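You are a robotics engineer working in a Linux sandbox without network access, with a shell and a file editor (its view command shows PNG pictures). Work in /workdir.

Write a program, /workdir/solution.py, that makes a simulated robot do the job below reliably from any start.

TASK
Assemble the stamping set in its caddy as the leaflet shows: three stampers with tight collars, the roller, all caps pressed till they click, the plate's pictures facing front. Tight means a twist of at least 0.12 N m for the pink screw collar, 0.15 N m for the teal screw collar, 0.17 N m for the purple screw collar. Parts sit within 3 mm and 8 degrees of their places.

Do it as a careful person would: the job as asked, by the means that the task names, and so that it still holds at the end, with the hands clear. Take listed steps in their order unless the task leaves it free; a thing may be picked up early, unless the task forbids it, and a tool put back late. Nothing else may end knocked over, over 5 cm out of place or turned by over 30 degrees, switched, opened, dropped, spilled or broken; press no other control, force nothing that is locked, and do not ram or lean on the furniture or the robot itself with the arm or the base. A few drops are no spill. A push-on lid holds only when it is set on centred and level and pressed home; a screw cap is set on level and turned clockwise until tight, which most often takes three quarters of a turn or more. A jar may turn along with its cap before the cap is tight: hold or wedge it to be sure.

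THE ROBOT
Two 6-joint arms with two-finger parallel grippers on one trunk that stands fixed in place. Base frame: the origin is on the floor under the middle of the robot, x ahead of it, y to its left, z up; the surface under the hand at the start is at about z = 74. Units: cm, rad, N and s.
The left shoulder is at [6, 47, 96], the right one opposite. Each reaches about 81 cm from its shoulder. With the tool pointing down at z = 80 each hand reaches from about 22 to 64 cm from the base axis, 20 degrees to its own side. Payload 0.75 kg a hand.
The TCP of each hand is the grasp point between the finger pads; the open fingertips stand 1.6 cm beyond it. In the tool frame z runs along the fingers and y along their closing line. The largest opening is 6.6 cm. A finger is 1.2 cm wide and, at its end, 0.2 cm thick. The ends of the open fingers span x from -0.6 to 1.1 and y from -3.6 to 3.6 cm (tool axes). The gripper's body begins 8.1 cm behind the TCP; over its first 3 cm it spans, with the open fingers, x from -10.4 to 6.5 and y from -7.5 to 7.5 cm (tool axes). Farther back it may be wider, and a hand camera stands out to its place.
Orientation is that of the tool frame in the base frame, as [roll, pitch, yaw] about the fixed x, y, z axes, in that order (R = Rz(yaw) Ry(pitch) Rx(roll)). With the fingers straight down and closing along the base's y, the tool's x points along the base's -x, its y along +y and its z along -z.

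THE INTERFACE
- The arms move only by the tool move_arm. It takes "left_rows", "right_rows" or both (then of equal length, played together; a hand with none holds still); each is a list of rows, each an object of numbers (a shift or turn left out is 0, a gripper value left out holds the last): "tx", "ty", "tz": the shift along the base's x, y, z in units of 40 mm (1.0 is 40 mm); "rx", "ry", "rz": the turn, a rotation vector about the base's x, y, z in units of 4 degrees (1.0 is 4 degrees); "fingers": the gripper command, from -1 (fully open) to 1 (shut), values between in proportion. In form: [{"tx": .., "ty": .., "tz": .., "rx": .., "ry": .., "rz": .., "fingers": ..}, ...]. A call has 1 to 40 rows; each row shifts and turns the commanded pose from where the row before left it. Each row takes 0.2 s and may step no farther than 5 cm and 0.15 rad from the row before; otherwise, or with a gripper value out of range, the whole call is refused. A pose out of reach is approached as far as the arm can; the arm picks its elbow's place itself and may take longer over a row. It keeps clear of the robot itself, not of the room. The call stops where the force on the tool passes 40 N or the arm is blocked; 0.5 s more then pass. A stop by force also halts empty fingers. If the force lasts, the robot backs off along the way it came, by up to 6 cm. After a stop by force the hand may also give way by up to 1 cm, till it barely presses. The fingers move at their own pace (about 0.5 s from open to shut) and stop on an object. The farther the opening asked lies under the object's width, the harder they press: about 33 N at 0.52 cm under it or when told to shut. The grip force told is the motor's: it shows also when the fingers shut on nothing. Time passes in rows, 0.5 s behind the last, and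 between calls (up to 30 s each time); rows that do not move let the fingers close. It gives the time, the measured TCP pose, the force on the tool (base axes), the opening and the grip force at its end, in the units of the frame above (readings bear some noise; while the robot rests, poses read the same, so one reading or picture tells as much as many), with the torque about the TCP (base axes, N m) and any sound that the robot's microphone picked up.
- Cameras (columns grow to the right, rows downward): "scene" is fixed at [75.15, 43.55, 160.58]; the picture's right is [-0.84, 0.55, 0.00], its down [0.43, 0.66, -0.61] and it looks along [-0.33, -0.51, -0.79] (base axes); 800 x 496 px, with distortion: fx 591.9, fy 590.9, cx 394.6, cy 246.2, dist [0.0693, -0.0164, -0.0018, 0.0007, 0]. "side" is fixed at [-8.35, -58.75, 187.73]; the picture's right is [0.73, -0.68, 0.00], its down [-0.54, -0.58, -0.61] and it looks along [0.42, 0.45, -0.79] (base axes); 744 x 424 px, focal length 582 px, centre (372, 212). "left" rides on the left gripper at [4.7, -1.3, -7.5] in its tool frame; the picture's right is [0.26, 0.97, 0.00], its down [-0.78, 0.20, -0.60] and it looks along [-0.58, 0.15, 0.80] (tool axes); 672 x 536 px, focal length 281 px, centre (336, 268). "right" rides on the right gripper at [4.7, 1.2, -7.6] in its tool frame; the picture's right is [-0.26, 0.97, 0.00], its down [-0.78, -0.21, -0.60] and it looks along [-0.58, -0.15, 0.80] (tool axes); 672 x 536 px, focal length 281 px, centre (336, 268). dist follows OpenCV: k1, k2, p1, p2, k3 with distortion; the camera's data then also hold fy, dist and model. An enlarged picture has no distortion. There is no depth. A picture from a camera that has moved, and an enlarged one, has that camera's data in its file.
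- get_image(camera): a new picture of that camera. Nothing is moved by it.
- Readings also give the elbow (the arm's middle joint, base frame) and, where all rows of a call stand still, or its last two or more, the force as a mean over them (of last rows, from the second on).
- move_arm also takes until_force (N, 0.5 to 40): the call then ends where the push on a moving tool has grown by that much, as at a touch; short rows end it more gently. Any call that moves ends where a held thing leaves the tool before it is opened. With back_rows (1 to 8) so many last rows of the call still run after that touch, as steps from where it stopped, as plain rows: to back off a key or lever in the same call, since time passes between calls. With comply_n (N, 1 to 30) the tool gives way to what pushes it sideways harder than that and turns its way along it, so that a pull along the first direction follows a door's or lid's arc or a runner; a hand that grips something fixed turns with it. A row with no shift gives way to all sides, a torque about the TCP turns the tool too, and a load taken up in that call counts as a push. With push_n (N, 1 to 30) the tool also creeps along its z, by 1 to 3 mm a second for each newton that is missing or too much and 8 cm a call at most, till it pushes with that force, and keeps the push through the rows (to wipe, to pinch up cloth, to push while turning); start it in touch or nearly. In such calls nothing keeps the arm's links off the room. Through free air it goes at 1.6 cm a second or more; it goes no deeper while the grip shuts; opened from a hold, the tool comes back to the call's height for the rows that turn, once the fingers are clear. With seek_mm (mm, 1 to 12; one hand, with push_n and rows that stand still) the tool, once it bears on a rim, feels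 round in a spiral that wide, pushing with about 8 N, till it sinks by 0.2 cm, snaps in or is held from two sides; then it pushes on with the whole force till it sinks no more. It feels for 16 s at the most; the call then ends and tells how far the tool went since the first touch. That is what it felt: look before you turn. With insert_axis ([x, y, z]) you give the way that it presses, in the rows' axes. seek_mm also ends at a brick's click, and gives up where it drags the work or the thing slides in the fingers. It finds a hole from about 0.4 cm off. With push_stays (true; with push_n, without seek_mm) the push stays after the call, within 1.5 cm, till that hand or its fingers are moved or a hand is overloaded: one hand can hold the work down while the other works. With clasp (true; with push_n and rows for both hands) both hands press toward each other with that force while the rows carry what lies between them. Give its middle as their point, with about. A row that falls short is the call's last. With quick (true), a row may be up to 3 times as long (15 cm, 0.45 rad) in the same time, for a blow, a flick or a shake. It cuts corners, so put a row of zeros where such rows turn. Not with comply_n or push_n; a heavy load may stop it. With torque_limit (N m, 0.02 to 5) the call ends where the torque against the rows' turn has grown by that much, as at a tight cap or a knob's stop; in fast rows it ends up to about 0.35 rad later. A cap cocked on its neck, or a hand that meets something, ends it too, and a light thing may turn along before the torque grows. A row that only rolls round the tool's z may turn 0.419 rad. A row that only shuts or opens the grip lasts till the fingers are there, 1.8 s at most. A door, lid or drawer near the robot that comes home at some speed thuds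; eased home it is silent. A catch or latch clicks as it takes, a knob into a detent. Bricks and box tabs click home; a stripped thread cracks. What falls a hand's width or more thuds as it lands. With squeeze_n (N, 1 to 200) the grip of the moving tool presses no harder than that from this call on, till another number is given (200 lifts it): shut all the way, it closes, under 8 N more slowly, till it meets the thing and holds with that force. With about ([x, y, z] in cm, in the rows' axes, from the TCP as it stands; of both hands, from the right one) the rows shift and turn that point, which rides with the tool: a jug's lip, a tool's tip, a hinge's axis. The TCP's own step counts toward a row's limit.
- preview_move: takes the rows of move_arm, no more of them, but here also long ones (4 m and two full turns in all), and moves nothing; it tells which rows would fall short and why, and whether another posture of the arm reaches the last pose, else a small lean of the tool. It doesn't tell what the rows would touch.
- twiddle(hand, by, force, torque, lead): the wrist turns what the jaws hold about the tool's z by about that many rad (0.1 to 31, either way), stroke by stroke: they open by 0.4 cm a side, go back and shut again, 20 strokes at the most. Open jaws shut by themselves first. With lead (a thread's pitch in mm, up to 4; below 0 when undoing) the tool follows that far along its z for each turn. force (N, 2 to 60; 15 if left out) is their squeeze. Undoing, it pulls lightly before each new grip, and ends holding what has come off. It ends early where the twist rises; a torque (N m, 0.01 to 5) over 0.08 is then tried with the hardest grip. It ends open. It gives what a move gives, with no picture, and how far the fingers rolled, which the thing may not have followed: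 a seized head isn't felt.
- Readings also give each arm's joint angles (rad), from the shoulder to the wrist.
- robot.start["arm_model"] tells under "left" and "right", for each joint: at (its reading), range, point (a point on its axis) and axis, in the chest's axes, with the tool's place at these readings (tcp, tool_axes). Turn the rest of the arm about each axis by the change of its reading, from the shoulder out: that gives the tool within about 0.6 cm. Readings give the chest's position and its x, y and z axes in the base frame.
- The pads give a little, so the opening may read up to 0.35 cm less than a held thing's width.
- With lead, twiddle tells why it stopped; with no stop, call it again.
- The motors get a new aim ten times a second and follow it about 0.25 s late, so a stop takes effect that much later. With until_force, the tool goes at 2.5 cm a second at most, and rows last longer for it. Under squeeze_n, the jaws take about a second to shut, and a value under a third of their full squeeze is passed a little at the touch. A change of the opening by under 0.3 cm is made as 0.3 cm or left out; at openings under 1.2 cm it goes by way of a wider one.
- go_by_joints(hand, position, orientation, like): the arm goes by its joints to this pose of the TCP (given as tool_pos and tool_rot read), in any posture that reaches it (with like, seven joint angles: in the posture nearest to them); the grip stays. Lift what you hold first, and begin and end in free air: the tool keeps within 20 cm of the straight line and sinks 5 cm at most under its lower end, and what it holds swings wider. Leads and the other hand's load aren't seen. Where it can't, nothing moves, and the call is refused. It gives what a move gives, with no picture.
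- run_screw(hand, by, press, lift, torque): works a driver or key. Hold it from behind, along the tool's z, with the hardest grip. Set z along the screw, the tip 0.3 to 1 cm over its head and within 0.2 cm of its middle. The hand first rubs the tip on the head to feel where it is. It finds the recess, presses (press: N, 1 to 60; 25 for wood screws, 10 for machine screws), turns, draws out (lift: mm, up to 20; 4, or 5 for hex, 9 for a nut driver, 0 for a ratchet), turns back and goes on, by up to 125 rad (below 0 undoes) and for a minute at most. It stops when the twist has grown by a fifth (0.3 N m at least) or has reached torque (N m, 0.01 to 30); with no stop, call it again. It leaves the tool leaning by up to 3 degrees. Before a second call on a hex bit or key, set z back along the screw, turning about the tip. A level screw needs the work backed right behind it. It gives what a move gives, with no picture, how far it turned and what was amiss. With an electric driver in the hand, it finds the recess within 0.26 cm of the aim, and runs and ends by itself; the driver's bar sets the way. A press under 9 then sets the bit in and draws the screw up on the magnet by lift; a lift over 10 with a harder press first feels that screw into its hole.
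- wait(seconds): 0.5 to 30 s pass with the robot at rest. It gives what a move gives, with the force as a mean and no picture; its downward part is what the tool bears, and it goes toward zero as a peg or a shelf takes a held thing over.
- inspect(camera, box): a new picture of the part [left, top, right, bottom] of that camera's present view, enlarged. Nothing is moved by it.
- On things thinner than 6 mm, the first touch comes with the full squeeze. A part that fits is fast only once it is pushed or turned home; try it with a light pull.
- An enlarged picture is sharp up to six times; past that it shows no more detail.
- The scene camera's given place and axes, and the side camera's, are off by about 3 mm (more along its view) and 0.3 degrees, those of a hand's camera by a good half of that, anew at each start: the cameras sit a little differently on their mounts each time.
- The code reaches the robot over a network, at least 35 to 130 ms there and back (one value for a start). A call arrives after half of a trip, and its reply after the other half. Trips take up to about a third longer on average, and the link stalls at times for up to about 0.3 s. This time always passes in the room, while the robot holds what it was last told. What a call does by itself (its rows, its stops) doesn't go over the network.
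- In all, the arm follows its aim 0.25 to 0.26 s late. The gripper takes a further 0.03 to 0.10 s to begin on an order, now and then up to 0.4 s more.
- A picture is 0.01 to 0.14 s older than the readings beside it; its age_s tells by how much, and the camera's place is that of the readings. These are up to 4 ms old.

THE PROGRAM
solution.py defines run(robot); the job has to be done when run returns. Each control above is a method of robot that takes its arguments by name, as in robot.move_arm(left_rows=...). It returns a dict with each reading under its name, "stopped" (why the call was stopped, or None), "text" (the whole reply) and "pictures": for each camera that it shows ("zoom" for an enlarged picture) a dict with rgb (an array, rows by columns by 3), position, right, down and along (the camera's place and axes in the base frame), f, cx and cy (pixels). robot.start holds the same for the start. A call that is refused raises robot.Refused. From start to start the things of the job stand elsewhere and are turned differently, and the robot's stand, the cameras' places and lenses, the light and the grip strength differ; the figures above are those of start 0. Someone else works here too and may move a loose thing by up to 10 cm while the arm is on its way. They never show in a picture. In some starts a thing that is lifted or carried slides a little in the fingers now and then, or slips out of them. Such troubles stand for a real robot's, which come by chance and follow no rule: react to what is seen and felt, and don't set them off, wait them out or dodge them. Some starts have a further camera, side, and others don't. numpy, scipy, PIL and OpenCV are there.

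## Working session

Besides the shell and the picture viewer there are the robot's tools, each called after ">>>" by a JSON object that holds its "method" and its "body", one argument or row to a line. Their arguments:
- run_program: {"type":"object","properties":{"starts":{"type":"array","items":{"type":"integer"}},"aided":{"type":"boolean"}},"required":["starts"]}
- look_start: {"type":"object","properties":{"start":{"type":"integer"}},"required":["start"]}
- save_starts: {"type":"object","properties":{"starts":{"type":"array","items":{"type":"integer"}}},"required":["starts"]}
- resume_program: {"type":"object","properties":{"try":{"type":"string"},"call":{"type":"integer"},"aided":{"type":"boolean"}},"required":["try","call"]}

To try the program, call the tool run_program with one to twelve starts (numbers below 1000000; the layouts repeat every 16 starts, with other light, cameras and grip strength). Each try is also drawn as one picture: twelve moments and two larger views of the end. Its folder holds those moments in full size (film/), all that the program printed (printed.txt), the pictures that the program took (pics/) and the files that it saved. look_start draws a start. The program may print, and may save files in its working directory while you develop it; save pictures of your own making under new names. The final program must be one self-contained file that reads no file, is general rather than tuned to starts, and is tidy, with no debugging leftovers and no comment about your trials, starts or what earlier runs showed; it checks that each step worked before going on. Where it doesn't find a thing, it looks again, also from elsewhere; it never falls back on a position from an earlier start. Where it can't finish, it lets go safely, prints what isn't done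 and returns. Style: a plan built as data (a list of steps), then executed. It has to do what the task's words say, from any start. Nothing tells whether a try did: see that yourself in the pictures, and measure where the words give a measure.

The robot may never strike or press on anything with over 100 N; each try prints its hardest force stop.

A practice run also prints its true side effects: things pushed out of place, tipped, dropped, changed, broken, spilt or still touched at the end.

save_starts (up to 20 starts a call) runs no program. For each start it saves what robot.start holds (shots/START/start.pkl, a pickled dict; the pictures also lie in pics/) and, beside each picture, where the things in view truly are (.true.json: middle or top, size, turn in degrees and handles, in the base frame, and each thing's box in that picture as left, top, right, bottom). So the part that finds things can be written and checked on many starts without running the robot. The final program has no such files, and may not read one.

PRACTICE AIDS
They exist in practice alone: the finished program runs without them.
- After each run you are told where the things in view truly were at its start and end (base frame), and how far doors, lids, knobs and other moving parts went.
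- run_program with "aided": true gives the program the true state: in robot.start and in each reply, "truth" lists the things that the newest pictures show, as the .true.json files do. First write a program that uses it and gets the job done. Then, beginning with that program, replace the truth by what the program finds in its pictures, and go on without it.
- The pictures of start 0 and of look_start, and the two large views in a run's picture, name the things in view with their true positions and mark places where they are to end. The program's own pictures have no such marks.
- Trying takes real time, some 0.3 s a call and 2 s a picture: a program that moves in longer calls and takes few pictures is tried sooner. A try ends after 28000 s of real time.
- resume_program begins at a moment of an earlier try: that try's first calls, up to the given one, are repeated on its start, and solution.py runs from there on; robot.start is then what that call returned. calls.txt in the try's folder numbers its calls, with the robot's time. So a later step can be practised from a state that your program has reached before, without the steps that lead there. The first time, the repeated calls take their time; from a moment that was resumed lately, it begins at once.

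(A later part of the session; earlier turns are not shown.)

```bash
cd /workdir; cat src/55_planner.py src/60_rig.py
```

```text
# ---------------------------------------------------------------- choosing grasps

SPINS, LEANS = rad(np.arange(0, 360, 15)), rad(np.arange(-150, 151, 7.5))
MOST_TILT, MOST_SKEW, FINGER_ROOM, REGRASP_COST = rad(62), rad(12), 1.7, 7.0
FAR_AWAY, DRAG_HEIGHT = 70.0, 0.3
# A shoulder that is turned farther than this, or an elbow that is bent less, moves the hand in jerks.
SUPPLE_SHOULDER, SUPPLE_ELBOW = 1.1, 0.85
JOINT_COMFORT = np.array([0.2, 0.2, 0.3, 0.8, 0.3, 0.4])


def opening_for(grip):
    return min(grip.width + FINGER_ROOM + 8 * abs(grip.skew), FULL_OPENING)


def lookout(tool, rise):
    """A pose this much higher than the tool's, from which its camera still sees what lay between the fingers."""
    return shift(rise * (1 + 0.5 * tool[..., 2, 2:3]) * Z) @ tool @ shift(-0.5 * rise * Z)


def squeeze_cost(room, least, ample, weight):
    return np.where(room < least, np.inf, weight * ramp(room, ample, least) ** 2)


def station_cost(scene, hand, tools, opening, rise, stack, carried=None, strained=False):
    """How bad it is to bring the tool straight down, from this high, to each of these poses.

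    The parts of the stack are the ones worked on; the fingers may come close to them.
    Strained, the arm goes right up to its joints' limits and the camera's housing may graze the caddy.
    """
    tilts = np.arccos(np.clip(-tools[:, 2, 2], -1, 1))
    costs = np.where(tilts > MOST_TILT, np.inf, 0.6 * (tilts / MOST_TILT) ** 2 + 4 * np.abs(tools[:, 2, 1]))
    outline, worst = gripper_points(opening), np.zeros(len(tools))
    give = 0.7 * strained * (outline[:, 0] > 6)
    for station in (tools, shift(0.4 * rise * Z) @ tools, shift(rise * Z) @ tools, lookout(tools, rise + 2)):
        alive = np.flatnonzero(np.isfinite(costs + worst))
        q = hand.model.solve(station[alive])
        cost = squeeze_cost((np.minimum(q - JOINT_LOW, JOINT_HIGH - q) + 0.032 * strained) / JOINT_COMFORT, 0, 1, 2.5).sum(1)
        reached = np.isfinite(cost)
        points = apply(station[alive[reached]], outline)
        cost[reached] += squeeze_cost((scene.over_ground(points, stack) + give).min(1), 0.1, 0.45 + 0.7 * strained, 3)
        cost[reached] += squeeze_cost(scene.to_obstacles(points, [carried, *stack], 1.6).min(1), 0.25, 1.6, 5)
        worst[alive] = np.maximum(worst[alive], cost)
    return costs + worst


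def grasps_on(shape):
    """Tool poses in a part's frame, by grip, spin and lean, and what speaks against each.

    The plate is held flat between the pads, with its larger part on the camera's side.
    """
    poses, costs = [], []
    for grip in shape.grips:
        tools = shift(grip.height * Z + grip.aside * Y) @ tool_frame(SPINS[:, None], LEANS) @ shift(-PAD - grip.short * Z)
        fits = shape_distance(shape, np.eye(4), apply(tools, finger_points(grip.width + 0.2))).min(-1) > 0
        if shape.kind == 'plate':
            fits &= (np.abs(tools[..., 0, 1]) > 0.99) & (tools[..., 1, 0] * grip.aside < 0)
        poses.append(tools)
        costs.append(np.where(fits, grip.cost, np.inf))
    return np.array(poses), np.array(costs)


@dataclass(eq=False)
class Place:
    """Where a part may be put: its pose, how deep it sinks in there, on what, and the cost still to come."""
    pose: np.ndarray
    entry: float = 0.0
    stack: tuple = ()
    value: float = 0.0
    is_seat: bool = False


@dataclass
class Grasp:
    hand: Hand
    tool: np.ndarray
    grip: Grip
    rise: float
    strained: bool = False


class Route:
    """Chooses the hand and the grasp that take a part to its seat, by way of rests on the board if need be."""

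    def __init__(self, scene, hands, part, seats):
        self.scene, self.hands, self.part, self.places = scene, hands, part, list(seats)
        self.grasps, self.dislikes = grasps_on(part.shape)
        self.onward = np.min([self.fold(self.table(seat)) + seat.value for seat in seats], 0)

    def rise(self, place, grip):
        """How far the hand has to come up to clear the part, or for the part to come clear."""
        top = apply(place.pose, self.part.shape.points)[:, 2].max()
        return max(top - apply(place.pose, grip.height * Z[None])[0, 2] + 1.6, place.entry + 0.6)

    def cost(self, hand, place, tools, grip):
        """How bad these poses are. At a seat the camera should see well; of the plate, only the blue back shows well."""
        there = Part(self.part.name, self.part.shape, place.pose)

        def station(poses):
            return station_cost(self.scene, hand, poses, opening_for(grip), self.rise(place, grip),
                                (there, *place.stack), self.part)

        costs = station(tools)
        if place.is_seat and self.part.shape.kind == 'plate':
            costs += 5 * ((inv(place.pose) @ tools @ hand.model.mount)[:, 0, 3] < 0)
            costs += 5 * ramp(hand.model.solve(tools)[:, 2], SUPPLE_ELBOW, SUPPLE_ELBOW - 0.25)
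        elif place.is_seat:
            sight = unit(tools[:, :3, :3] @ (hand.model.mount[:3, 3] - PAD))
            costs += np.minimum(((np.arcsin(sight[:, 2]) - rad(38)) / rad(25)) ** 2, 2.5)
            costs += ramp(tools[:, 2, 0], 0, 0.5) + 1.5 * ramp(tools[:, 2, 2], -0.75, -0.45)
            if self.part.shape.kind in ('collar', 'cap'):
                costs += 12 * ramp(hand.model.solve(tools)[:, 2], SUPPLE_ELBOW, SUPPLE_ELBOW - 0.25)
            if self.part.shape.kind == 'collar':
                for angle, most in ((-45, 3), (-80, 1)):
                    costs += np.minimum(station(place.pose @ turn(Z, rad(angle)) @ inv(place.pose) @ tools), most)
        return costs

    def table(self, place):
        """The cost of every hand and grasp for the part in this place."""
        costs = np.full((len(self.hands), *self.dislikes.shape), np.inf)
        for (h, hand), (g, grip) in itertools.product(enumerate(self.hands), enumerate(self.part.shape.grips)):
            usable = np.isfinite(self.dislikes[g])
            costs[h, g][usable] = self.cost(hand, place, place.pose @ self.grasps[g][usable], grip)
        return costs

    def fold(self, costs):
        """The costs if the part may be put down with any spin that leaves it the same."""
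        period = max(1, round(self.part.shape.symmetry / SPINS[1]))
        return np.tile(costs.reshape(*costs.shape[:2], -1, period, len(LEANS)).min(2), (len(SPINS) // period, 1))

    def free_spots(self):
        """A few spots on the board with the most room round them."""
        grid = np.array(list(itertools.product(np.arange(-17, 7, 1.5), np.arange(-28, 29, 2.0), [BOARD_TOP])))
        spots = apply(self.scene.board, grid)
        room = np.min([self.scene.to_obstacles(spots + Z, [self.part], 7.0), -self.scene.inset(CADDY_BOX, spots),
                       self.scene.inset(BOARD_BOX, spots) + 1], 0)
        chosen = []
        for index in np.argsort(-room):
            if room[index] > self.part.shape.radius + 1 and all(norm(spots[index] - spot) > 9 for spot in chosen):
                chosen.append(spots[index])
        return chosen[:5]

    def add_rests(self, tilts):
        """Brings rests on the board into play, each valued by the cheapest way on from there."""
        shape, rests = self.part.shape, []
        for spot, tilt in itertools.product(self.free_spots(), tilts):
            for yaw in rad(np.arange(0, 360, 30)) if tilt else [0.0]:
                pose = shape.resting(spot, rad(tilt), yaw)
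                points = apply(pose, shape.points)
                if min(self.scene.to_obstacles(points, [self.part]).min(), -self.scene.inset(CADDY_BOX, points).max(),
                       self.scene.inset(BOARD_BOX, points).min() + 0.5) > 0.8:
                    rests.append(Place(pose))
        tables = [self.table(rest) for rest in rests]
        for _ in range(3):
            for rest, table in zip(rests, tables):
                rest.value = (table + self.dislikes + self.onward).min() + REGRASP_COST * (1 if rest.pose[2, 2] > 0.9 else 1.3)
                self.onward = np.minimum(self.onward, self.fold(table) + rest.value)
        self.places += [rest for rest in rests if np.isfinite(rest.value)]

    def choose_grasp(self):
        """The best grasp for the part as it lies; a hand that is at work likes to stay as it is."""
        place, shape = self.origin(), self.part.shape
        taking = self.table(place) + self.dislikes
        for h, hand in enumerate(self.hands):
            if not hand.parked and norm(hand.pose[:3, 3] - self.part.middle) < 15:
                turned = norm(twist_to(hand.pose, place.pose @ self.grasps)[..., 3:], axis=-1)
                taking[h] += np.minimum(2 * turned, 1.0) - 1.0
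        if (taking + self.onward).min() > REGRASP_COST + 3 and all(place.is_seat for place in self.places):
            self.add_rests([tilt for tilt in shape.rests[:2] if tilt == 0 or place.pose[2, 2] < 0.7])
        totals = taking + self.onward
        if not np.isfinite(totals.min()):
            return self.strained_grasp(place)
        h, g, s, k = np.unravel_index(totals.argmin(), totals.shape)
        return Grasp(self.hands[h], place.pose @ self.grasps[g, s, k], shape.grips[g], self.rise(place, shape.grips[g]))

    def strained_grasp(self, place):
        """A grasp at the very limit of reach. It may come askew to the part, good enough to fetch it nearer."""
        shape = self.part.shape
        frames = tool_frame(*np.meshgrid(rad(np.arange(0, 360, 5)), rad(np.arange(-60, 61, 2)), rad(np.arange(-40, 41, 8))))
        skews = np.arcsin(np.clip(frames[..., :3, 1] @ place.pose[:3, 2], -1, 1))
        frames, skews = frames[np.abs(skews) < rad(45)], skews[np.abs(skews) < rad(45)]
        stack = (Part(self.part.name, shape, place.pose), *place.stack)
        for short in (0.2, 0.5, 0.8, 1.1):
            options = []
            for hand, grip in itertools.product(self.hands, shape.grips if shape.kind != 'plate' else []):
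                heights, rise = grip.height + (shape.height / 2 - grip.height) * np.abs(skews) / rad(100), self.rise(place, grip)
                tools = shift(apply(place.pose, heights[:, None] * Z) + 0.3 * Z) @ frames @ shift(-PAD - short * Z)
                costs = station_cost(self.scene, hand, tools, FULL_OPENING, rise, stack, self.part, True) + (skews / MOST_SKEW) ** 2
                best = costs.argmin()
                options.append((costs[best], Grasp(hand, tools[best], replace(grip, height=heights[best], skew=skews[best]), rise, True)))
            cost, grasp = min(options, key=lambda option: option[0], default=(np.inf, None))
            if np.isfinite(cost):
                return grasp
        raise Trouble(f'no grasp takes the {self.part.name} to its place')

    def choose_drag(self, grasp):
        """The level move that brings a far part nearest to the hand's shoulder by a free way, and its pose then; or None."""
        part, hand, pad = self.part, grasp.hand, apply(grasp.tool, PAD[None])[0]
        if not grasp.strained or norm(pad - hand.model.shoulder) < FAR_AWAY:
            return None
        squared = shift(pad) @ turn(unit(np.cross(grasp.tool[:3, 1], part.pose[:3, 2])), grasp.grip.skew) @ shift(-pad) @ part.pose
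        twists = np.array(list(itertools.product(range(-8, 9), range(-8, 9), [0], [0], [0], (0, -0.2, 0.2, -0.4, 0.4))))
        gains = norm(pad - hand.model.shoulder) - norm(pad + twists[:, :3] - hand.model.shoulder, axis=1)
        merits = gains - 0.1 * norm(twists[:, :3], axis=1) ** 1.5 - np.abs(twists[:, 5])
        for twist in twists[np.argsort(-merits)[:np.sum(merits > 0.3)]]:
            moves = nudge(shift(pad), np.linspace(0, 1, 9)[:, None] * twist) @ shift(DRAG_HEIGHT * Z - pad)
            points = apply(moves @ squared, part.shape.points)
            room = np.minimum(self.scene.over_ground(points), self.scene.to_obstacles(points, [part])).min(1)
            if room.min() > min(room[0], DRAG_HEIGHT) - 0.1 and np.isfinite(
                    station_cost(self.scene, hand, moves[2:] @ grasp.tool, FULL_OPENING, 0.5, (), part, True)).all():
                return moves[-1], shift(-DRAG_HEIGHT * Z) @ moves[-1] @ squared
        return None

    def origin(self):
        """The part's present place; it may stand in a holder or sit askew in its seat."""
        seat = self.places[0]
        if self.part.shape.alike(seat.pose, self.part.pose):
            return Place(self.part.pose, seat.entry, seat.stack, value=100.0)
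        return Place(self.part.pose, 2.0 if self.scene.to_holders(self.part.pose[:3, 3]) < 0.5 else 0.0, value=100.0)

    def choose_place(self, hand, grip, places):
        """The best of these places for the part as it is held, and the pose that it is to have there."""
        shape, best = self.part.shape, (np.inf, None, None)
        for place in sorted(places, key=lambda place: place.value):
            if place.value < best[0]:
                keyed = shape.symmetry and (place.entry or shape.kind == 'plate')
                spins = turn(Z, np.arange(0, 2 * np.pi - 0.01, shape.symmetry if keyed else rad(7.5)))
                costs = self.cost(hand, place, place.pose @ spins @ inv(hand.hold), grip) + place.value
                if costs.min() < best[0]:
                    best = (costs.min(), place, place.pose @ spins[costs.argmin()])
        return best[1:]


def work_poses(scene, hand, spot, point, opening, stack):
    """Tool poses, by tilt and azimuth, that put a point of the tool on a spot, and their costs."""
    azimuths = heading(spot - hand.model.shoulder) + rad(np.arange(-90, 91, 7.5))
    tools = shift(spot) @ tool_frame(azimuths, rad(np.arange(10, 41, 6))[:, None]) @ shift(-point)
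    costs = station_cost(scene, hand, tools.reshape(-1, 4, 4), opening, 2.5, stack)
    return tools, costs.reshape(tools.shape[:2])


def choose_stroke(scene, hands, spot, opening, stack):
    """The hand, its first pose and the angle for clockwise strokes about the vertical through a spot."""
    options = []
    for hand in hands:
        tools, costs = work_poses(scene, hand, spot, PAD, opening, stack)
        for steps in (4, 6, 8, 10, 12, 14):
            worst = np.lib.stride_tricks.sliding_window_view(costs, steps + 1, axis=1).max(-1)
            tilt, last = np.unravel_index(worst.argmin(), worst.shape)
            options.append((worst.min() + 30 / steps, hand, tools[tilt, last + steps], steps * rad(7.5)))
    cost, *choice = min(options, key=lambda option: option[0])
    if not np.isfinite(cost):
        raise Trouble('no hand has room to turn the collar')
    return choice


def choose_press(scene, hands, spot, stack, point=FINGERTIP, facing=0.0):
    """The hand and its pose for pressing a spot with the shut fingers; facing weighs the wish to come from the front."""
    options = []
    for hand in hands:
        tools, costs = work_poses(scene, hand, spot + 0.6 * Z, point, 0.0, stack)
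        costs += facing * heading(tools[..., :3, 2]) ** 2
        options.append((costs.min(), hand, shift(-0.6 * Z) @ tools[np.unravel_index(costs.argmin(), costs.shape)]))
    cost, *choice = min(options, key=lambda option: option[0])
    if not np.isfinite(cost):
        raise Trouble('no hand has room to press')
    return choice


# ---------------------------------------------------------------- moving about and looking

# Views for a hand: the pad's place in the caddy's frame, and the tool's tilt, roll and swing in degrees.
# They are given for the left hand and mirrored for the right.
CALIBRATION_VIEWS = (((-12, 10, 20), 10, 0, 0), ((-6, 6, 14), 25, -40, 10), ((-8, 12, 13), 10, 50, 0),
                     ((-2, 2, 13), 35, 0, -20), ((-8, 16, 13), 0, -80, 0), ((-10, 0, 13), 20, 40, 0))
SEARCH_VIEWS = (((-8, 22, 24), 15, -30, 0), ((2, 24, 22), 35, 0, 0), ((-4, 34, 18), 10, 0, 0),
                ((-16, 24, 22), 0, 60, 0), ((-16, 2, 24), 10, 0, 0), ((0, 4, 18), 30, 0, 0))
# A hand parks this far from its shoulder and this high, swung inward by one of these angles.
PARKING_REACH, PARKING_HEIGHT, PARKING_ANGLES = 27.5, 104.0, (71, 20, 0)
TABLE_SPOTS = np.array(list(itertools.product(range(26, 70, 2), range(-44, 36, 2), [TABLE_HEIGHT + 2])))
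FIXED_CAMERA_DOUBT = np.diag([0.4] * 3 + [0.006] * 3)


class Rig:
    """The two hands and the cameras in the scene."""

    def __init__(self, robot):
        self.link = Link(robot)
        self.hands = [Hand(self.link, name) for name in ('left', 'right')]
        self.fixed_cameras = [name for name in ('scene', 'side') if name in robot.start['pictures']]
        self.scene, self.finder, self.fixed_poses, self.gains = None, None, {}, {}
        self.caddy_touched = False

    def prepare(self):
        """Finds the caddy, calibrates both arms on it and finds the parts."""
        caddy = self.search_caddy()
        self.scene = Scene(caddy)
        self.finder = Finder(self.scene)
        views = self.tour(CALIBRATION_VIEWS)
        if not all(hand.model.calibrated for hand in self.hands):
            views += self.tour(SEARCH_VIEWS + CALIBRATION_VIEWS)
        self.scene.leaflet = find_leaflet(views, caddy)
        self.survey(self.overview() + [views])

    def parking_poses(self, hand):
        """The poses in which a hand may park, first those that hide least of the table from the fixed cameras."""
        def hidden(pose):
            shares = []
            for picture in (self.link.robot.start['pictures'][camera] for camera in self.fixed_cameras):
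                view = View(picture, camera_of(picture))
                for hull in hand.hulls(hand.joints_for(pose)):
                    view.hide(hull, 1)
                shares.append(view.sample(1 - view.clear, view.project(TABLE_SPOTS)).mean())
            return round(10 * (shares[0] + sum(shares)))

        foot = np.r_[hand.model.shoulder[:2], PARKING_HEIGHT]
        azimuths = -hand.left * rad(PARKING_ANGLES)
        return sorted(shift(foot + PARKING_REACH * compass(azimuths)) @ tool_frame(azimuths, 0.0), key=hidden)

    def search_caddy(self):
        """Parks the hands so that a fixed camera sees the caddy, and gives its pose."""
        for hand in self.hands:
            hand.anchor()
            hand.set_fingers(FULL_OPENING)
        for poses in zip(*map(self.parking_poses, self.hands)):
            for hand, pose in zip(self.hands, poses):
                hand.follow([hand.joints_for(pose)])
                hand.parking, hand.parked = pose, True
            for camera in self.fixed_cameras:
                caddy = find_caddy(self.fixed_view(camera))
                if caddy is not None:
                    return caddy
        raise Trouble('the caddy is not to be seen')

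    def travel(self, hand, goal):
        """Goes by the joints to a pose, rising on the way as little as keeps the hand and its load clear."""
        for other in self.hands:
            if other is not hand:
                self.park(other)
        self.swing(hand, goal)

    def park(self, hand):
        if not hand.parked:
            self.swing(hand, hand.parking)
            hand.parked = True

    def swing(self, hand, goal):
        points, wanted = gripper_points(hand.opening), 4.5
        if hand.part:
            points, wanted = np.r_[points, apply(hand.hold, hand.part.shape.points[::3])], 2.0
        hand.fix, hand.trim = np.eye(4), 0.3 * hand.trim
        ends = np.array([hand.intent, hand.joints_for(goal)])
        for lift in np.arange(0, 0.5, 0.03):
            high = lifted(ends, lift)
            swept = apply(hand.model.tool(np.linspace(*high, 30)), points)
            if min(self.scene.to_obstacles(swept, [hand.part], wanted).min(), self.scene.over_ground(swept).min()) >= wanted:
                break
        for corner, speed in ((high[0], 2.0), (high[1], 3.0), (ends[1], 2.0)):
            if np.abs(corner - hand.intent).max() > 0.002:
                hand.follow([corner], speed)
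        hand.restate()

    def hide_arms(self, view, hands, margin):
        for hand in hands:
            for hull in hand.hulls(hand.q):
                view.hide(hull, margin)

    def balance(self, camera, view, may_learn=False):
        """Takes a camera's colour cast out of its view; the cast is learned from the caddy."""
        if may_learn and self.gains.get(camera) is None:
            self.gains[camera] = white_balance(view, self.scene.caddy)
        if self.gains.get(camera) is not None:
            view.balance(self.gains[camera])

    def fixed_view(self, camera):
        picture = self.link.picture(camera)
        view = View(picture, self.fixed_poses.get(camera, upright_pose(camera_of(picture))))
        self.hide_arms(view, self.hands, 1)
        return view

    def tiles(self, camera):
        """Enlarged views of the board and the table round it."""
        whole, tiles = self.fixed_view(camera), []
        if camera in self.fixed_poses:
            self.follow_caddy(whole, 0.02 * FIXED_CAMERA_DOUBT, 1.5)
            self.caddy_touched = False
        elif self.register(whole, FIXED_CAMERA_DOUBT, untouched=True, least=0.5):
            self.fixed_poses[camera] = whole.pose
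        self.balance(camera, whole, may_learn=True)
        for x, y in itertools.product((-17, 8), (-29, 0, 29)):
            pixels = whole.project(apply(self.scene.board, np.array([x, y, 0]) + BOX_CORNERS * [15, 18, 3.2]))
            low, high = np.maximum(pixels.min(0), 0), np.minimum(pixels.max(0), whole.clear.shape[::-1])
            if (high - low).min() > 20:
                tiles.append(View(self.link.picture(camera, np.r_[low, high]), whole.pose))
                self.hide_arms(tiles[-1], self.hands, 3)
                self.balance(camera, tiles[-1])
        return tiles

    def free_of_parts(self, view):
        mask = view.clear.copy()
        self.scene.cover(view, self.scene.standing(), 0.25, mask)
        for box in (PLATE_HOLDER, HANDLE_BLOCK):
            self.scene.cover_box(view, self.scene.fixture(box), 0.2, mask)
        return mask

    def register(self, view, doubt, untouched=False, least=LEAST_SUPPORT):
        """Corrects a view's pose, off by the doubt's twists, by the caddy; gives the fit if it holds."""
        mask = self.free_of_parts(view)
        fit = fit_caddy(view, self.scene.caddy, doubt, mask, untouched)
        if self.caddy_touched and fit.count > 45:
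            if fit.support < 0.8 and self.follow_caddy(view, doubt, 0.5):
                fit = fit_caddy(view, self.scene.caddy, doubt, mask)
            self.caddy_touched = fit.support < SURE_SUPPORT
        if fit.count < 25 or fit.support < least:
            return None
        view.pose, view.registered = self.scene.caddy @ inv(fit.pose) @ view.pose, True
        return fit

    def follow_caddy(self, view, doubt, reach):
        """Looks whether the caddy has slid, by about this reach."""
        freedom = np.c_[doubt, sliding_freedom(view, self.scene.caddy, reach)]
        fit = fit_caddy(view, self.scene.caddy, freedom, self.free_of_parts(view))
        slid = fit.count > 45 and fit.support > SURE_SUPPORT and norm(twist_to(fit.pose, self.scene.caddy) * [1, 1, 0, 0, 0, 12]) > 0.25
        if slid:
            self.scene.slide_caddy(fit.pose)
        return slid

    def look(self, hand):
        """A view from a hand's camera; where it shows the caddy, it also tells where the hand truly is."""
        picture, q = self.link.picture(hand.name), hand.q
        pose, covariance = hand.model.predict(q)
        view = View(picture, pose)
        for side in (-1, 1):
            view.hide(apply(hand.model.tool(q), finger_corners(hand.opening, side)), 6)
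        self.hide_arms(view, [other for other in self.hands if other is not hand], 3)
        if hand.part:
            hand.part.pose = hand.model.tool(q) @ hand.hold
        untouched = not any(part.pose is not None for part in self.scene.parts.values())
        fit = self.register(view, np.linalg.cholesky(covariance), untouched, SURE_SUPPORT if untouched else LEAST_SUPPORT)
        if fit:
            hand.model.learn(q, view.pose, fit.information)
            hand.fix = view.pose @ inv(hand.model.predict(q)[0])
        else:
            view.pose = hand.fix @ pose
        self.balance(hand.name, view, may_learn=view.registered)
        if hand.part:
            hand.part.pose = hand.pose @ hand.hold
        return view

    def tour(self, stations):
        views = []
        for hand in self.hands:
            for place, tilt, roll, swing in stations:
                spot = apply(self.scene.board, np.array([place]) * [1, hand.left, 1])[0]
                azimuth = heading(spot - hand.model.shoulder) + rad(swing) * hand.left
                pose = shift(spot) @ tool_frame(azimuth, rad(tilt), rad(roll) * hand.left) @ shift(-PAD)
                if within_limits(hand.model.solve(pose)):
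                    self.travel(hand, pose)
                    known, view = len(hand.model.sightings), self.look(hand)
                    if hand.model.calibrated or len(hand.model.sightings) > known:
                        views.append(view)
        return views

    def overview(self):
        """The enlarged views of each fixed camera, with both hands out of the way."""
        for hand in self.hands:
            self.park(hand)
        return [self.tiles(camera) for camera in self.fixed_cameras]

    def survey(self, groups):
        """Checks that the loose parts are where they were, and searches for those that are not."""
        loose = [part for part in self.scene.parts.values() if not part.placed]
        for part in loose:
            if part.pose is not None:
                part.score = self.finder.confirm(sum(groups, []), part, part.pose).score
        self.finder.search(groups, loose)
        if any(part.pose is None or part.score < LEAST_SCORE + 0.08 for part in loose):
            self.finder.search([self.tour(SEARCH_VIEWS), *groups], loose)
        for part in loose:
            if part.pose is None and part.berths:
                part.pose = part.berths[-1]

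    def locate(self, hand, part):
        """Measures a loose part from close by; if it has been moved, looks for it round there."""
        view, was = self.look(hand), part.middle
        sighting = self.finder.identify(view, part, was, 2.0, thorough=True)
        unchanged = self.finder.fit_resting(view, part, part.pose, 1.0)
        surely = part.score > 0.85 and part.shape.colour != 'pale'
        trust = 0.05 if part.tumbled else 0.35 if part.pose[2, 2] > 0.9 or surely else 0.15
        if unchanged.score + trust * max(part.score - 0.4, 0) > sighting.score:
            sighting = unchanged
        if sighting.score < FAIR_SCORE:
            part.pose = None
            elsewhere = [self.finder.identify(view, part, seed, 1.5 + 0.35 * part.shape.height, thorough=True)
                         for seed in self.finder.seeds(view, part.shape.colour) if norm(seed - was) < 14]
            sighting = max([sighting] + [s for s in elsewhere if s.score > FAIR_SCORE], key=lambda s: s.score)
        if sighting.score < LEAST_SCORE:
            raise Trouble(f'the {part.name} is not where it was')
        part.pose, part.score = sighting.pose, max(sighting.score, part.score * (sighting is unchanged))

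    def measure_held(self, hand, view, grounded=False):
        """Measures how a part sits in the fingers; it may have slid, or nodded about the line between the pads."""
        part, tool = hand.part, hand.pose
        axis, closing, pad = part.pose[:3, 2], tool[:3, 1], apply(tool, PAD[None])[0]
        crop = self.finder.close_window(view, part, part.pose)
        spin = 0.0 if part.shape.kind != 'barrel' else 0.12 if grounded else 0.03
        askew = (0.04 if grounded else 0.012) + 0.3 * abs(axis @ closing)

        def nodded(angle):
            return shift(pad) @ turn(closing, angle) @ shift(-pad) @ part.pose

        def fit(starts, shifts, nod, reach):
            turns = np.c_[closing * nod, axis * spin, np.cross(axis, closing) * askew]
            freedom = np.block([[shifts, np.zeros((3, 3))], [np.zeros((3, 3)), turns]])
            return max((self.finder.refine(crop, part, start, freedom, reach, pad) for start in starts), key=lambda s: s.score)

        sliding = tool[:3, :3] * [0.3, 0.1, 0.3]
        if grounded:
            sighting = fit([part.pose], np.diag([0.2, 0.2, 0.06]), 0.05, 0.45)
        else:
            sighting = fit([part.pose], tool[:3, :3] * 0.05, 0.07 if part.shape.kind == 'plate' else 0.025, 0.25)
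        if spin and (grounded or hand.bumped):
            spun = fit(sighting.pose @ turn(Z, rad(np.array([-15, 15, 30]))), tool[:3, :3] * 0.1, 0.04, 0.3)
            sighting = spun if spun.score > sighting.score + 0.08 else sighting
        if grounded or sighting.score < hand.hold_score - 0.03:
            free = grounded or hand.bumped
            starts = nodded([0.0, -0.25, 0.25] if free and part.shape.kind != 'plate' else [0.0])
            slid = fit(starts, sliding, 0.12 if free else 0.05, 0.6)
            sighting = slid if slid.score > sighting.score + (0.05 if hand.bumped else 0.09) else sighting
        if not grounded and sighting.score < hand.hold_score - 0.15:
            falling = unit(closing * closing[2] - Z)
            starts = [shift(drop * falling) @ pose for drop in np.arange(0, 2.1, 0.4) for pose in nodded(np.arange(-4, 5) * 0.15)]
            unlike = self.finder.unlike(crop, part)
            slid = fit(sorted(starts, key=lambda pose: -overlap(crop, part.shape, pose, unlike))[:5], sliding, 0.08, 0.45)
            deceptive = part.shape.colour == 'pale' and not hand.bumped
            sighting = slid if slid.score > sighting.score + (0.25 if deceptive else 0.14) else sighting
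        if sighting.score > 0.3:
            part.pose, hand.hold = sighting.pose, inv(tool) @ sighting.pose
        if grounded:
            hand.first_hold, hand.hold_score = hand.hold, 0.0
        hand.hold_score = max(sighting.score, hand.hold_score)
        hand.hold_in_doubt = sighting.score < 0.45 * hand.hold_score and sighting.support < 0.45
        return sighting
```

```bash
cd /workdir; cat src/20_arm.py src/40_parts.py src/45_scene.py; ls runs/054_start2006 runs/054_start2006/pics | head -30; ls runs/054_start2006/pics | wc -l; head -c 1500 runs/054_start2006/calls.txt
```

```text
# ---------------------------------------------------------------- arm model

UPPER_ARM, FOREARM, HAND = np.hypot(30.0, 6.0), 30.0, 20.0
ELBOW_STRAIGHT = np.arctan2(6.0, 30.0)
WRIST_TO_TOOL = turn(Y, -np.pi / 2) @ DOWN
JOINT_LOW = np.array([-3.0, -1.75, ELBOW_STRAIGHT + 0.24, -2.0, 0.25, -2.9])
JOINT_HIGH = np.array([3.0, 1.19, 2.75, 2.0, 2.12, 2.9])
JOINT_STOPS = (JOINT_LOW - 0.08, JOINT_HIGH + 0.03)
CALIBRATION_SPREAD = np.r_[0.02, 0.02, 0.02, 0.06, 0.03, 0.07, [0.004] * 6, [0.17] * 3, [0.003] * 3, 0.6, 0.6, 0.4]
UNMODELLED_SPREAD = np.r_[[0.07] * 3, [0.003] * 3]


def chain(q):
    """Elbow, wrist and tool pose, all from the shoulder, at these joint angles."""
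    yaw = turn(Z, q[..., 0])
    elbow = (yaw @ turn(Y, q[..., 1] + ELBOW_STRAIGHT - np.pi / 2))[..., :3, 0] * UPPER_ARM
    forearm = yaw @ turn(Y, q[..., 1] + q[..., 2] - np.pi / 2)
    wrist = elbow + forearm[..., :3, 0] * FOREARM
    tool = forearm @ turn(X, q[..., 3]) @ turn(Y, q[..., 4]) @ turn(X, q[..., 5]) @ WRIST_TO_TOOL
    tool[..., :3, 3] = wrist + tool[..., :3, 2] * HAND
    return elbow, wrist, tool


def joints_of(tool):
    """Joint angles for a tool pose from the shoulder; out of reach, the elbow is straight."""
    wrist = tool[..., :3, 3] - tool[..., :3, 2] * HAND
    stretch = ((wrist ** 2).sum(-1) - UPPER_ARM ** 2 - FOREARM ** 2) / (2 * UPPER_ARM * FOREARM)
    bend = np.arccos(np.clip(stretch, -1, 1))
    rise = (np.arctan2(wrist[..., 2], norm(wrist[..., :2], axis=-1))
            + np.arctan2(FOREARM * np.sin(bend), UPPER_ARM + FOREARM * np.cos(bend)))
    waist, shoulder, elbow = heading(wrist), np.pi / 2 - ELBOW_STRAIGHT - rise, bend + ELBOW_STRAIGHT
    forearm = turn(Z, waist) @ turn(Y, shoulder + elbow - np.pi / 2)
    rest = np.swapaxes(forearm, -1, -2) @ tool @ WRIST_TO_TOOL.T
    return np.stack([waist, shoulder, elbow, np.arctan2(rest[..., 1, 0], -rest[..., 2, 0]),
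                     np.arccos(np.clip(rest[..., 0, 0], -1, 1)),
                     np.arctan2(rest[..., 0, 1], rest[..., 0, 2])], -1)


def jacobian(q):
    step = 1e-5
    return twist_to(chain(q)[2], chain(q + step * np.eye(6))[2]).T / step


def gravity_torque(q):
    """Rough torque (N m) of the arm's own weight at each joint."""
    def energy(angles):
        elbow, wrist, tool = chain(angles)
        return 0.0981 * (0.85 * elbow[..., 2] + 1.45 * wrist[..., 2] + 8 * tool[..., 2, 2])
    step = 1e-4
    return (energy(q)[..., None] - energy(q[..., None, :] + step * np.eye(6))) / step


def lifted(q, angle):
    """Joint angles with the wrist raised about the shoulder by this angle and the tool turned as before."""
    tool = chain(q)[2]
    tool[..., :3, 3] += chain(q - angle * np.eye(6)[1])[1] - chain(q)[1]
    return np.clip(joints_of(tool), *JOINT_STOPS)


def within_limits(q):
    return ((q >= JOINT_LOW) & (q <= JOINT_HIGH)).all(-1)


class ArmModel:
    """Where a hand and its camera truly are, learnt from pictures of the caddy.

    The calibration holds the joints' zero errors, their give under the arm's weight,
    the camera's error on its mount and a shift of the whole arm.
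    """

    def __init__(self, shoulder, mount):
        self.shoulder, self.mount = shoulder, mount
        self.calibration = np.zeros(len(CALIBRATION_SPREAD))
        self.covariance = np.diag(CALIBRATION_SPREAD ** 2)
        self.sightings = []

    @property
    def calibrated(self):
        return len(self.sightings) >= 4

    def as_read(self, q):
        return shift(self.shoulder) @ chain(q)[2]

    def joints_as_read(self, pose):
        return joints_of(shift(-self.shoulder) @ pose)

    def tool(self, q, calibration=None):
        c = self.calibration if calibration is None else calibration
        true_q = q + c[..., :6] + c[..., 6:12] * gravity_torque(q)
        return shift(self.shoulder + c[..., 18:]) @ chain(true_q)[2]

    def camera_on_tool(self, calibration=None):
        return nudge(self.mount, (self.calibration if calibration is None else calibration)[..., 12:18])

    def solve(self, pose):
        c = self.calibration
        true_q = joints_of(shift(-self.shoulder - c[18:]) @ pose)
        q = true_q - c[:6] - c[6:12] * gravity_torque(true_q - c[:6])
        q[..., 2] = np.where(true_q[..., 2] > ELBOW_STRAIGHT + 0.05, q[..., 2], 0.0)
        return q

    def camera(self, q):
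        """Camera poses at joint angles q, and their slopes with the calibration."""
        step = 1e-5
        trials = self.calibration + step * np.eye(len(self.calibration) + 1, len(self.calibration), -1)
        poses = self.tool(q[..., None, :], trials) @ self.camera_on_tool(trials)
        slopes = twist_to(poses[..., :1, :, :], poses[..., 1:, :, :]) / step
        return poses[..., 0, :, :], np.swapaxes(slopes, -1, -2)

    def predict(self, q):
        """Camera pose at q and its covariance."""
        pose, slopes = self.camera(q)
        return pose, slopes @ self.covariance @ slopes.T + np.diag(UNMODELLED_SPREAD ** 2)

    def learn(self, q, camera, information):
        """Takes in a measured camera pose and fits the calibration anew."""
        weight = information @ inv(np.eye(6) + np.diag(UNMODELLED_SPREAD ** 2) @ information)
        self.sightings.append((q, camera, weight))
        angles, cameras, weights = map(np.array, zip(*self.sightings))
        prior = np.diag(CALIBRATION_SPREAD ** -2.0)
        for step in range(3):
            poses, slopes = self.camera(angles)
            errors = twist_to(poses, cameras)
            misfit = np.einsum('ni,nij,nj->n', errors, weights, errors)
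            trust = weights / (1 + (misfit / 30 if step else 0 * misfit))[:, None, None]
            self.covariance = inv(prior + np.einsum('nia,nij,njb->ab', slopes, trust, slopes, optimize=True))
            pull = np.einsum('nia,nij,nj->a', slopes, trust, errors) - prior @ self.calibration
            self.calibration = self.calibration + self.covariance @ pull


# ---------------------------------------------------------------- the parts
# A part's frame lies in the middle of its underside, z along its axis.

RING_POINTS = 48


def ring(radius, height, count=RING_POINTS, phase=0.0):
    return radius * compass(phase + np.arange(count) * 2 * np.pi / count) + height * Z


def frustum(low, low_radius, high, high_radius=None):
    return np.r_[ring(low_radius, low), ring(low_radius if high_radius is None else high_radius, high)]


@dataclass
class Grip:
    """Where the pads may close on a part, the width there and a dislike of it.

    The pads' middle may lie aside along the part's y, or stay short of its axis; they may come askew.
    """
    height: float
    width: float
    cost: float = 0.0
    aside: float = 0.0
    short: float = 0.0
    skew: float = 0.0


@dataclass
class Shape:
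    """A stack of convex pieces, from the bottom up.

    Rims (height, radius, which way they face) show inside its outline; rests are the tilts,
    in degrees, at which it stays put on a table; symmetry is the least spin that changes nothing.
    """
    kind: str
    colour: str
    height: float
    pieces: list
    rims: list
    grips: list
    rests: tuple
    symmetry: float = 0.0
    bore: float = 0.0

    def __post_init__(self):
        self.points = np.concatenate(self.pieces)
        self.radius = norm(self.points[:, :2], axis=1).max()
        self.middle, self.extent = Z * self.height / 2, np.hypot(self.radius, self.height / 2)
        self.spans = np.array([(p[:, 2].min(), p[:, 2].max(), norm(p[:, :2], axis=1).max()) for p in self.pieces])

    def middle_at(self, pose):
        return pose[..., :3, 3] + pose[..., :3, 2] * self.height / 2

    def alike(self, first, second):
        """Whether two poses are much the same."""
        return norm(self.middle_at(first) - self.middle_at(second)) < 1.5 and first[:3, 2] @ second[:3, 2] > 0.9

    def carry_along(self, tool, before, after):
        """A tool pose moved with the part from one measurement to the next; spin about its axis does not count."""
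        if self.kind == 'plate':
            return after @ inv(before) @ tool
        tilting = turn(unit(np.cross(before[:3, 2], after[:3, 2])), angle_between(before[:3, 2], after[:3, 2]))
        return shift(self.middle_at(after)) @ tilting @ shift(-self.middle_at(before)) @ tool

    def resting(self, spot, tilt, yaw):
        """The pose in which it rests on this spot with its top leaning toward the yaw."""
        leaning = turn(Z, yaw) @ turn(Y, tilt) @ shift(-self.middle)
        return shift(spot - apply(leaning, self.points)[:, 2].min() * Z) @ leaning


def barrel_shape(colour, radius):
    corner, waist = (radius - 0.2) / np.cos(np.pi / 6), radius - 0.31
    pieces = [np.r_[ring(corner, 0.07, 6, np.pi / 6), ring(corner, 1.57, 6, np.pi / 6)], frustum(1.57, waist, 2.8),
              frustum(2.8, waist, 3.92, radius), frustum(3.92, radius, 5.1)]
    return Shape('barrel', colour, 5.2, pieces, [(5.1, radius - 0.195, 1)],
                 [Grip(4.4, 2 * radius), Grip(0.9, 2 * radius - 0.2, 4.0)], (0, 87, 180), np.pi / 3)


def jelly_shape(radius):
    body = radius - 0.2
    pieces = [frustum(0.08, radius, 0.79), frustum(0.79, body, 2.08), frustum(2.08, body, 2.33, 0.67 * body),
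              frustum(2.33, 0.67 * body, 2.5, 0.1 * body)]
    return Shape('jelly', 'pale', 2.5, pieces, [(0.79, radius, 1), (0.79, body, 1), (2.08, body, 1)],
                 [Grip(1.93, 2 * body), Grip(1.6, 2 * body, 0.7, short=0.35)], (0, 99, 180))


def collar_shape(colour, radius):
    pieces = [frustum(0.01, radius, 1.11), frustum(1.11, radius - 0.505, 1.57)]
    return Shape('collar', colour, 1.6, pieces, [(1.57, radius - 0.795, 1), (0.01, radius - 0.28, -1)],
                 [Grip(0.95, 2 * radius), Grip(1.1, 2 * radius, 0.5), Grip(0.55, 2 * radius, 2.0, short=0.25)],
                 (0, 90, 180), bore=radius - 0.795)


def cap_shape(colour, radius, height, bore):
    body = np.r_[frustum(0.02, radius, height - 0.12), ring(radius - 0.13, height)]
    grips = [Grip(h, 2 * radius, 2 * abs(h - 0.65 * height)) for h in (1.05, 1.3)] + [Grip(0.45 * height, 2 * radius, 2.0, short=0.3)]
    return Shape('cap', colour, height, [body], [(0.02, bore, -1)], grips, (0, 90, 180))


def plate_shape():
    """The plate's blue back; the thin, pale picture layer on its front is left out."""
    corners = [ring(0.4, 0, 16)[:, [2, 0, 1]] + [x, y, z]
               for x, y, z in itertools.product((-0.05, 0.1), (-2.6, 2.6), (0.4, 5.6))]
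    return Shape('plate', 'blue', 6.0, [np.concatenate(corners)], [],
                 [Grip(5.2, 0.2, 0.25 * abs(side), side) for side in (-2.0, -0.8, 0.8, 2.0)],
                 (90, 270), 2 * np.pi)


def all_shapes():
    shapes = {}
    for colour, radius in (('pink', 1.3), ('teal', 1.7), ('purple', 2.1)):
        shapes[colour + ' barrel'] = barrel_shape(colour, radius)
        shapes[colour + ' jelly'] = jelly_shape(radius - 0.295)
        shapes[colour + ' collar'] = collar_shape(colour, radius + 0.32)
        shapes[colour + ' cap'] = cap_shape(colour, radius + 0.155, 1.97, radius - 0.1)
    handle = [np.r_[ring(0.75, 0.0), frustum(0.15, 0.895, 5.6)], frustum(5.6, 1.9, 5.9),
              np.r_[frustum(5.9, 0.795, 10.55), ring(0.6, 10.75)], frustum(10.75, 0.39, 11.56)]
    shapes['handle'] = Shape('handle', 'yellow', 11.6, handle, [],
                             [Grip(7.4, 1.6), Grip(8.6, 1.6, 0.5), Grip(3.4, 1.8, 1.0)], (0, 80, 103))
    shapes['roll'] = Shape('roll', 'pale', 4.8, [frustum(0.02, 1.8, 4.78)], [(4.78, 0.95, 1), (0.02, 0.95, -1)],
                           [Grip(2.6, 3.6), Grip(3.6, 3.6, 0.4)], (0, 90), bore=0.95)
    shapes['end cap'] = cap_shape('yellow', 1.495, 1.2, 0.5)
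    shapes['plate'] = plate_shape()
    return shapes


SHAPES = all_shapes()


def outlines(view, shape, pose):
    """Each piece's outline in the picture: its corners in space and in pixels."""
    result = []
    for piece in shape.pieces:
        points = apply(pose, piece)
        pixels = view.project(points)
        order = cv2.convexHull(pixels.astype(np.float32), returnPoints=False)[:, 0]
        result.append((points[order], pixels[order]))
    return result


def depth_inside(corners, pixels):
    """How far the pixels lie inside a convex outline."""
    inward = unit(np.roll(corners, -1, 0) - corners)[:, ::-1] * [-1, 1]
    return (pixels @ inward.T - (corners * inward).sum(1)).min(1)


def part_edges(shape, spacing=3.0):
    """The edge model of a part: its outline and the rims that face the camera."""
    def model(view, pose):
        hulls = outlines(view, shape, pose)
        eye_height = apply(inv(pose), view.eye[None])[0, 2]
        step = max(spacing, view.scale(pose[:3, 3]) * 0.1)
        points, normals, style = [], [], []
        for index, (corners, pixels) in enumerate(hulls):
            sides = np.roll(pixels, -1, 0) - pixels
            run = np.r_[0, np.cumsum(norm(sides, axis=1))]
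            places = np.arange(step / 2, run[-1], step)
            side = np.searchsorted(run, places) - 1
            share = ((places - run[side]) / (run[side + 1] - run[side]))[:, None]
            along = corners[side] * (1 - share) + np.roll(corners, -1, 0)[side] * share
            outward = unit(sides[side])[:, ::-1] * [1, -1]
            beside = view.project(along) + outward
            free = np.ones(len(side), bool)
            for other, (_, outline) in enumerate(hulls):
                if other != index:
                    free &= depth_inside(outline, beside) < -0.3
            points.append(along[free])
            normals.append(outward[free])
            style.append(np.full(free.sum(), OUTLINE))
        for height, radius, facing in shape.rims:
            if (eye_height - height) * facing > 0.3 * norm(view.eye - pose[:3, 3]):
                rim = apply(pose, ring(radius, height, 32))
                outward = rim - apply(pose, height * Z[None])
                points.append(rim)
                normals.append(picture_normals(view, rim, np.cross(pose[:3, 2], outward), outward))
                style.append(np.full(len(rim), CREASE))
        return Edges(np.concatenate(points), np.concatenate(normals), np.concatenate(style), shape.colour)
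    return model


# ---------------------------------------------------------------- the scene

# Fixtures in the caddy's frame: middle and half sizes.
BOARD_TOP = -CADDY_HEIGHT
CADDY_BOX = (np.array([0, 0, BOARD_TOP / 2]), np.r_[CADDY_HALF, CADDY_HEIGHT / 2])
BOARD_BOX = (np.r_[BOARD_MIDDLE, BOARD_TOP - BOARD_HEIGHT / 2], np.r_[BOARD_HALF, BOARD_HEIGHT / 2])
PLATE_HOLDER = (np.array([-16.1, -9.5, BOARD_TOP + 0.7]), np.array([1.2, 4.0, 0.7]))
HANDLE_BLOCK = (np.array([5.5, -27.5, BOARD_TOP + 1.0]), np.array([1.8, 1.8, 1.0]))
ROBOT_BENCH = (shift([0, 0, 60]), np.array([20.5, 100, 23.5]))
BOX_CORNERS = np.array(list(itertools.product((-1, 1), repeat=3)))


def outside_distance(excess):
    return norm(np.maximum(excess, 0), axis=-1) + np.minimum(excess.max(-1), 0)


def box_distance(pose, half, points):
    return outside_distance(np.abs((points - pose[:3, 3]) @ pose[:3, :3]) - half)


def shape_distance(shape, pose, points):
    if shape.kind == 'plate':
        return box_distance(pose @ shift(shape.middle), np.abs(shape.points - shape.middle).max(0), points)
    local = (points - pose[:3, 3]) @ pose[:3, :3]
    out, up = norm(local[..., :2], axis=-1), local[..., 2]
    return np.min([outside_distance(np.stack([out - radius, np.maximum(low - up, up - high)], -1))
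                   for low, high, radius in shape.spans], 0)


@dataclass(eq=False)
class Part:
    """A part, where it was last seen (None if lost) and how surely, and whether it is in its place.

    Its berths are the poses, off the ground or in a holder, in which it may be expected.
    One that has tumbled is as likely to lie any way up.
    """
    name: str
    shape: Shape
    pose: np.ndarray = None
    score: float = 0.0
    placed: bool = False
    tumbled: bool = False
    berths: list = field(default_factory=list)

    @property
    def middle(self):
        return self.shape.middle_at(self.pose)

    def expect_at(self, pose):
        self.berths = [berth for berth in self.berths if not self.shape.alike(berth, pose)] + [pose]


class Scene:
    """The caddy, the board (in the frame that the caddy had at first), the leaflet and the parts."""

    def __init__(self, caddy):
        self.caddy, self.board, self.leaflet = caddy, caddy, None
        self.parts = {name: Part(name, shape) for name, shape in SHAPES.items()}
        self.parts['plate'].berths.append(caddy @ shift(np.r_[PLATE_HOLDER[0][:2], BOARD_TOP]))

    def fixture(self, box):
        return (self.caddy if box is CADDY_BOX else self.board) @ shift(box[0]), box[1]

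    def slide_caddy(self, pose):
        """Takes note that the caddy has slid, with what stands in it."""
        moved = make_pose(np.r_[pose[:2, 3], self.caddy[2, 3]], set_upright(pose))
        for part in self.standing():
            if part.placed:
                part.pose = moved @ inv(self.caddy) @ part.pose
        self.caddy = moved

    def standing(self, but=()):
        return [part for part in self.parts.values() if part.pose is not None and part not in but]

    def inset(self, box, point):
        """How far a point lies inside a fixture, seen from above."""
        pose, half = self.fixture(box)
        return (half - np.abs((point - pose[:3, 3]) @ pose[:3, :3]))[..., :2].min(-1)

    def ground(self, point):
        """The spot under a point on the caddy, the board or the table."""
        drop = (0.0 if self.inset(CADDY_BOX, point) > 0 else CADDY_HEIGHT if self.inset(BOARD_BOX, point) > 0
                else CADDY_HEIGHT + BOARD_HEIGHT)
        return np.r_[point[:2], self.caddy[2, 3] - drop]

    def to_holders(self, point):
        return min(box_distance(*self.fixture(box), point) for box in (PLATE_HOLDER, HANDLE_BLOCK))

    def leaflet_box(self):
        leaning = self.leaflet @ turn(Y, LEAFLET_LEAN) @ shift([0.5, 0, 15])
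        return leaning, np.array([0.6, LEAFLET_HALF + 0.5, 15])

    def over_ground(self, points, stack=()):
        """Distances to the table, the board, the caddy and the parts of this stack."""
        distances = [points[..., 2] - self.caddy[2, 3] + CADDY_HEIGHT + BOARD_HEIGHT]
        distances += [box_distance(*self.fixture(box), points) for box in (CADDY_BOX, BOARD_BOX)]
        return np.min(distances + [shape_distance(part.shape, part.pose, points) for part in stack], 0)

    def to_obstacles(self, points, but=(), far=3.0):
        """Distances, up to far, to everything that stands on the ground."""
        distances = np.full(points.shape[:-1], far)
        boxes = [self.fixture(PLATE_HOLDER), self.fixture(HANDLE_BLOCK), ROBOT_BENCH]
        for box in boxes + ([] if self.leaflet is None else [self.leaflet_box()]):
            distances = np.minimum(distances, box_distance(*box, points))
        for part in self.standing(but):
            near = ((points - part.middle) ** 2).sum(-1) < (part.shape.extent + far) ** 2
            distances[near] = np.minimum(distances[near], shape_distance(part.shape, part.pose, points[near]))
        return distances

    def cover(self, view, parts, margin, mask):
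        for part in parts:
            for piece in part.shape.pieces:
                view.hide(apply(part.pose, piece), margin * view.scale(part.middle) + 1, mask)

    def cover_box(self, view, box, margin, mask, value=0):
        pose, half = box
        view.hide(apply(pose, BOX_CORNERS * (half + margin)), 0, mask, value)

    def mark_zones(self, view):
        """Numbers the things that lie behind the parts in a view."""
        if self.leaflet is not None:
            self.cover_box(view, self.leaflet_box(), 0, view.zones, LEAFLET_ZONE)
        for zone, box in enumerate((BOARD_BOX, PLATE_HOLDER, HANDLE_BLOCK, CADDY_BOX), BOARD_ZONE):
            self.cover_box(view, self.fixture(box), 0, view.zones, zone)


runs/054_start2006:
calls.txt
film
film.png
pics
printed.txt
solution.py

runs/054_start2006/pics:
000_left.json
000_left.png
000_right.json
000_right.png
000_scene.json
000_scene.png
000_side.json
000_side.png
008_scene.json
008_scene.png
011_left.json
011_left.png
015_left.json
015_left.png
019_left.json
019_left.png
022_left.json
022_left.png
026_left.json
026_left.png
030_left.json
2268
1 0.8 s go_by_joints
2 1.8 s move_arm
3 2.6 s go_by_joints
4 3.5 s move_arm
5 6.4 s move_arm
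6 9.2 s move_arm
7 9.2 s get_image
8 12.9 s move_arm
9 13.7 s go_by_joints
10 13.8 s get_image
11 16.2 s move_arm
12 17.0 s go_by_joints
13 17.0 s get_image
14 20.7 s move_arm
15 21.4 s go_by_joints
16 21.5 s get_image
17 23.5 s move_arm
18 24.3 s go_by_joints
19 24.4 s get_image
20 28.4 s move_arm
21 29.2 s go_by_joints
22 29.2 s get_image
23 33.9 s move_arm
24 34.7 s go_by_joints
25 34.7 s get_image
26 38.4 s move_arm
27 39.1 s go_by_joints
28 42.1 s move_arm
29 42.9 s go_by_joints
30 43.0 s get_image
31 45.4 s move_arm
32 46.2 s go_by_joints
33 46.2 s get_image
34 49.9 s move_arm
35 50.6 s go_by_joints
36 50.7 s get_image
37 52.7 s move_arm
38 53.5 s go_by_joints
39 53.6 s get_image
40 57.6 s move_arm
41 58.4 s go_by_joints
42 58.5 s get_image
43 63.1 s move_arm
44 63.9 s go_by_joints
45 63.9 s get_image
46 68.4 s move_arm
47 69.2 s go_by_joints
48 69.3 s get_image
49 69.4 s inspect
50 69.5 s inspect
51 69.6 s inspect
52 69.7 s inspect
53 69.8 s inspect
54 69.8 s inspect
55 69.9 s get_image
56 70.0 s inspect
57 70.1 s inspect
58 70.2 s inspect
59 70.3 s inspect
60 70.4 s inspect
61 70.5 s inspect
62 101.5 s move_arm
63 106.6 s move_arm
64 107.6 s move_arm
65 108.4 s go_by_joints
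66 109.6 s move_arm
67 109.6 s get_image
68 111.8 s move_arm
69 113.2 s move_arm
70 114.7 s move_arm
71 114.8 s get_image
72 116.8 s move_arm
73 119.2 s move_arm
74 121.0 s move_arm
75 122.2 s move_arm
76 1
```

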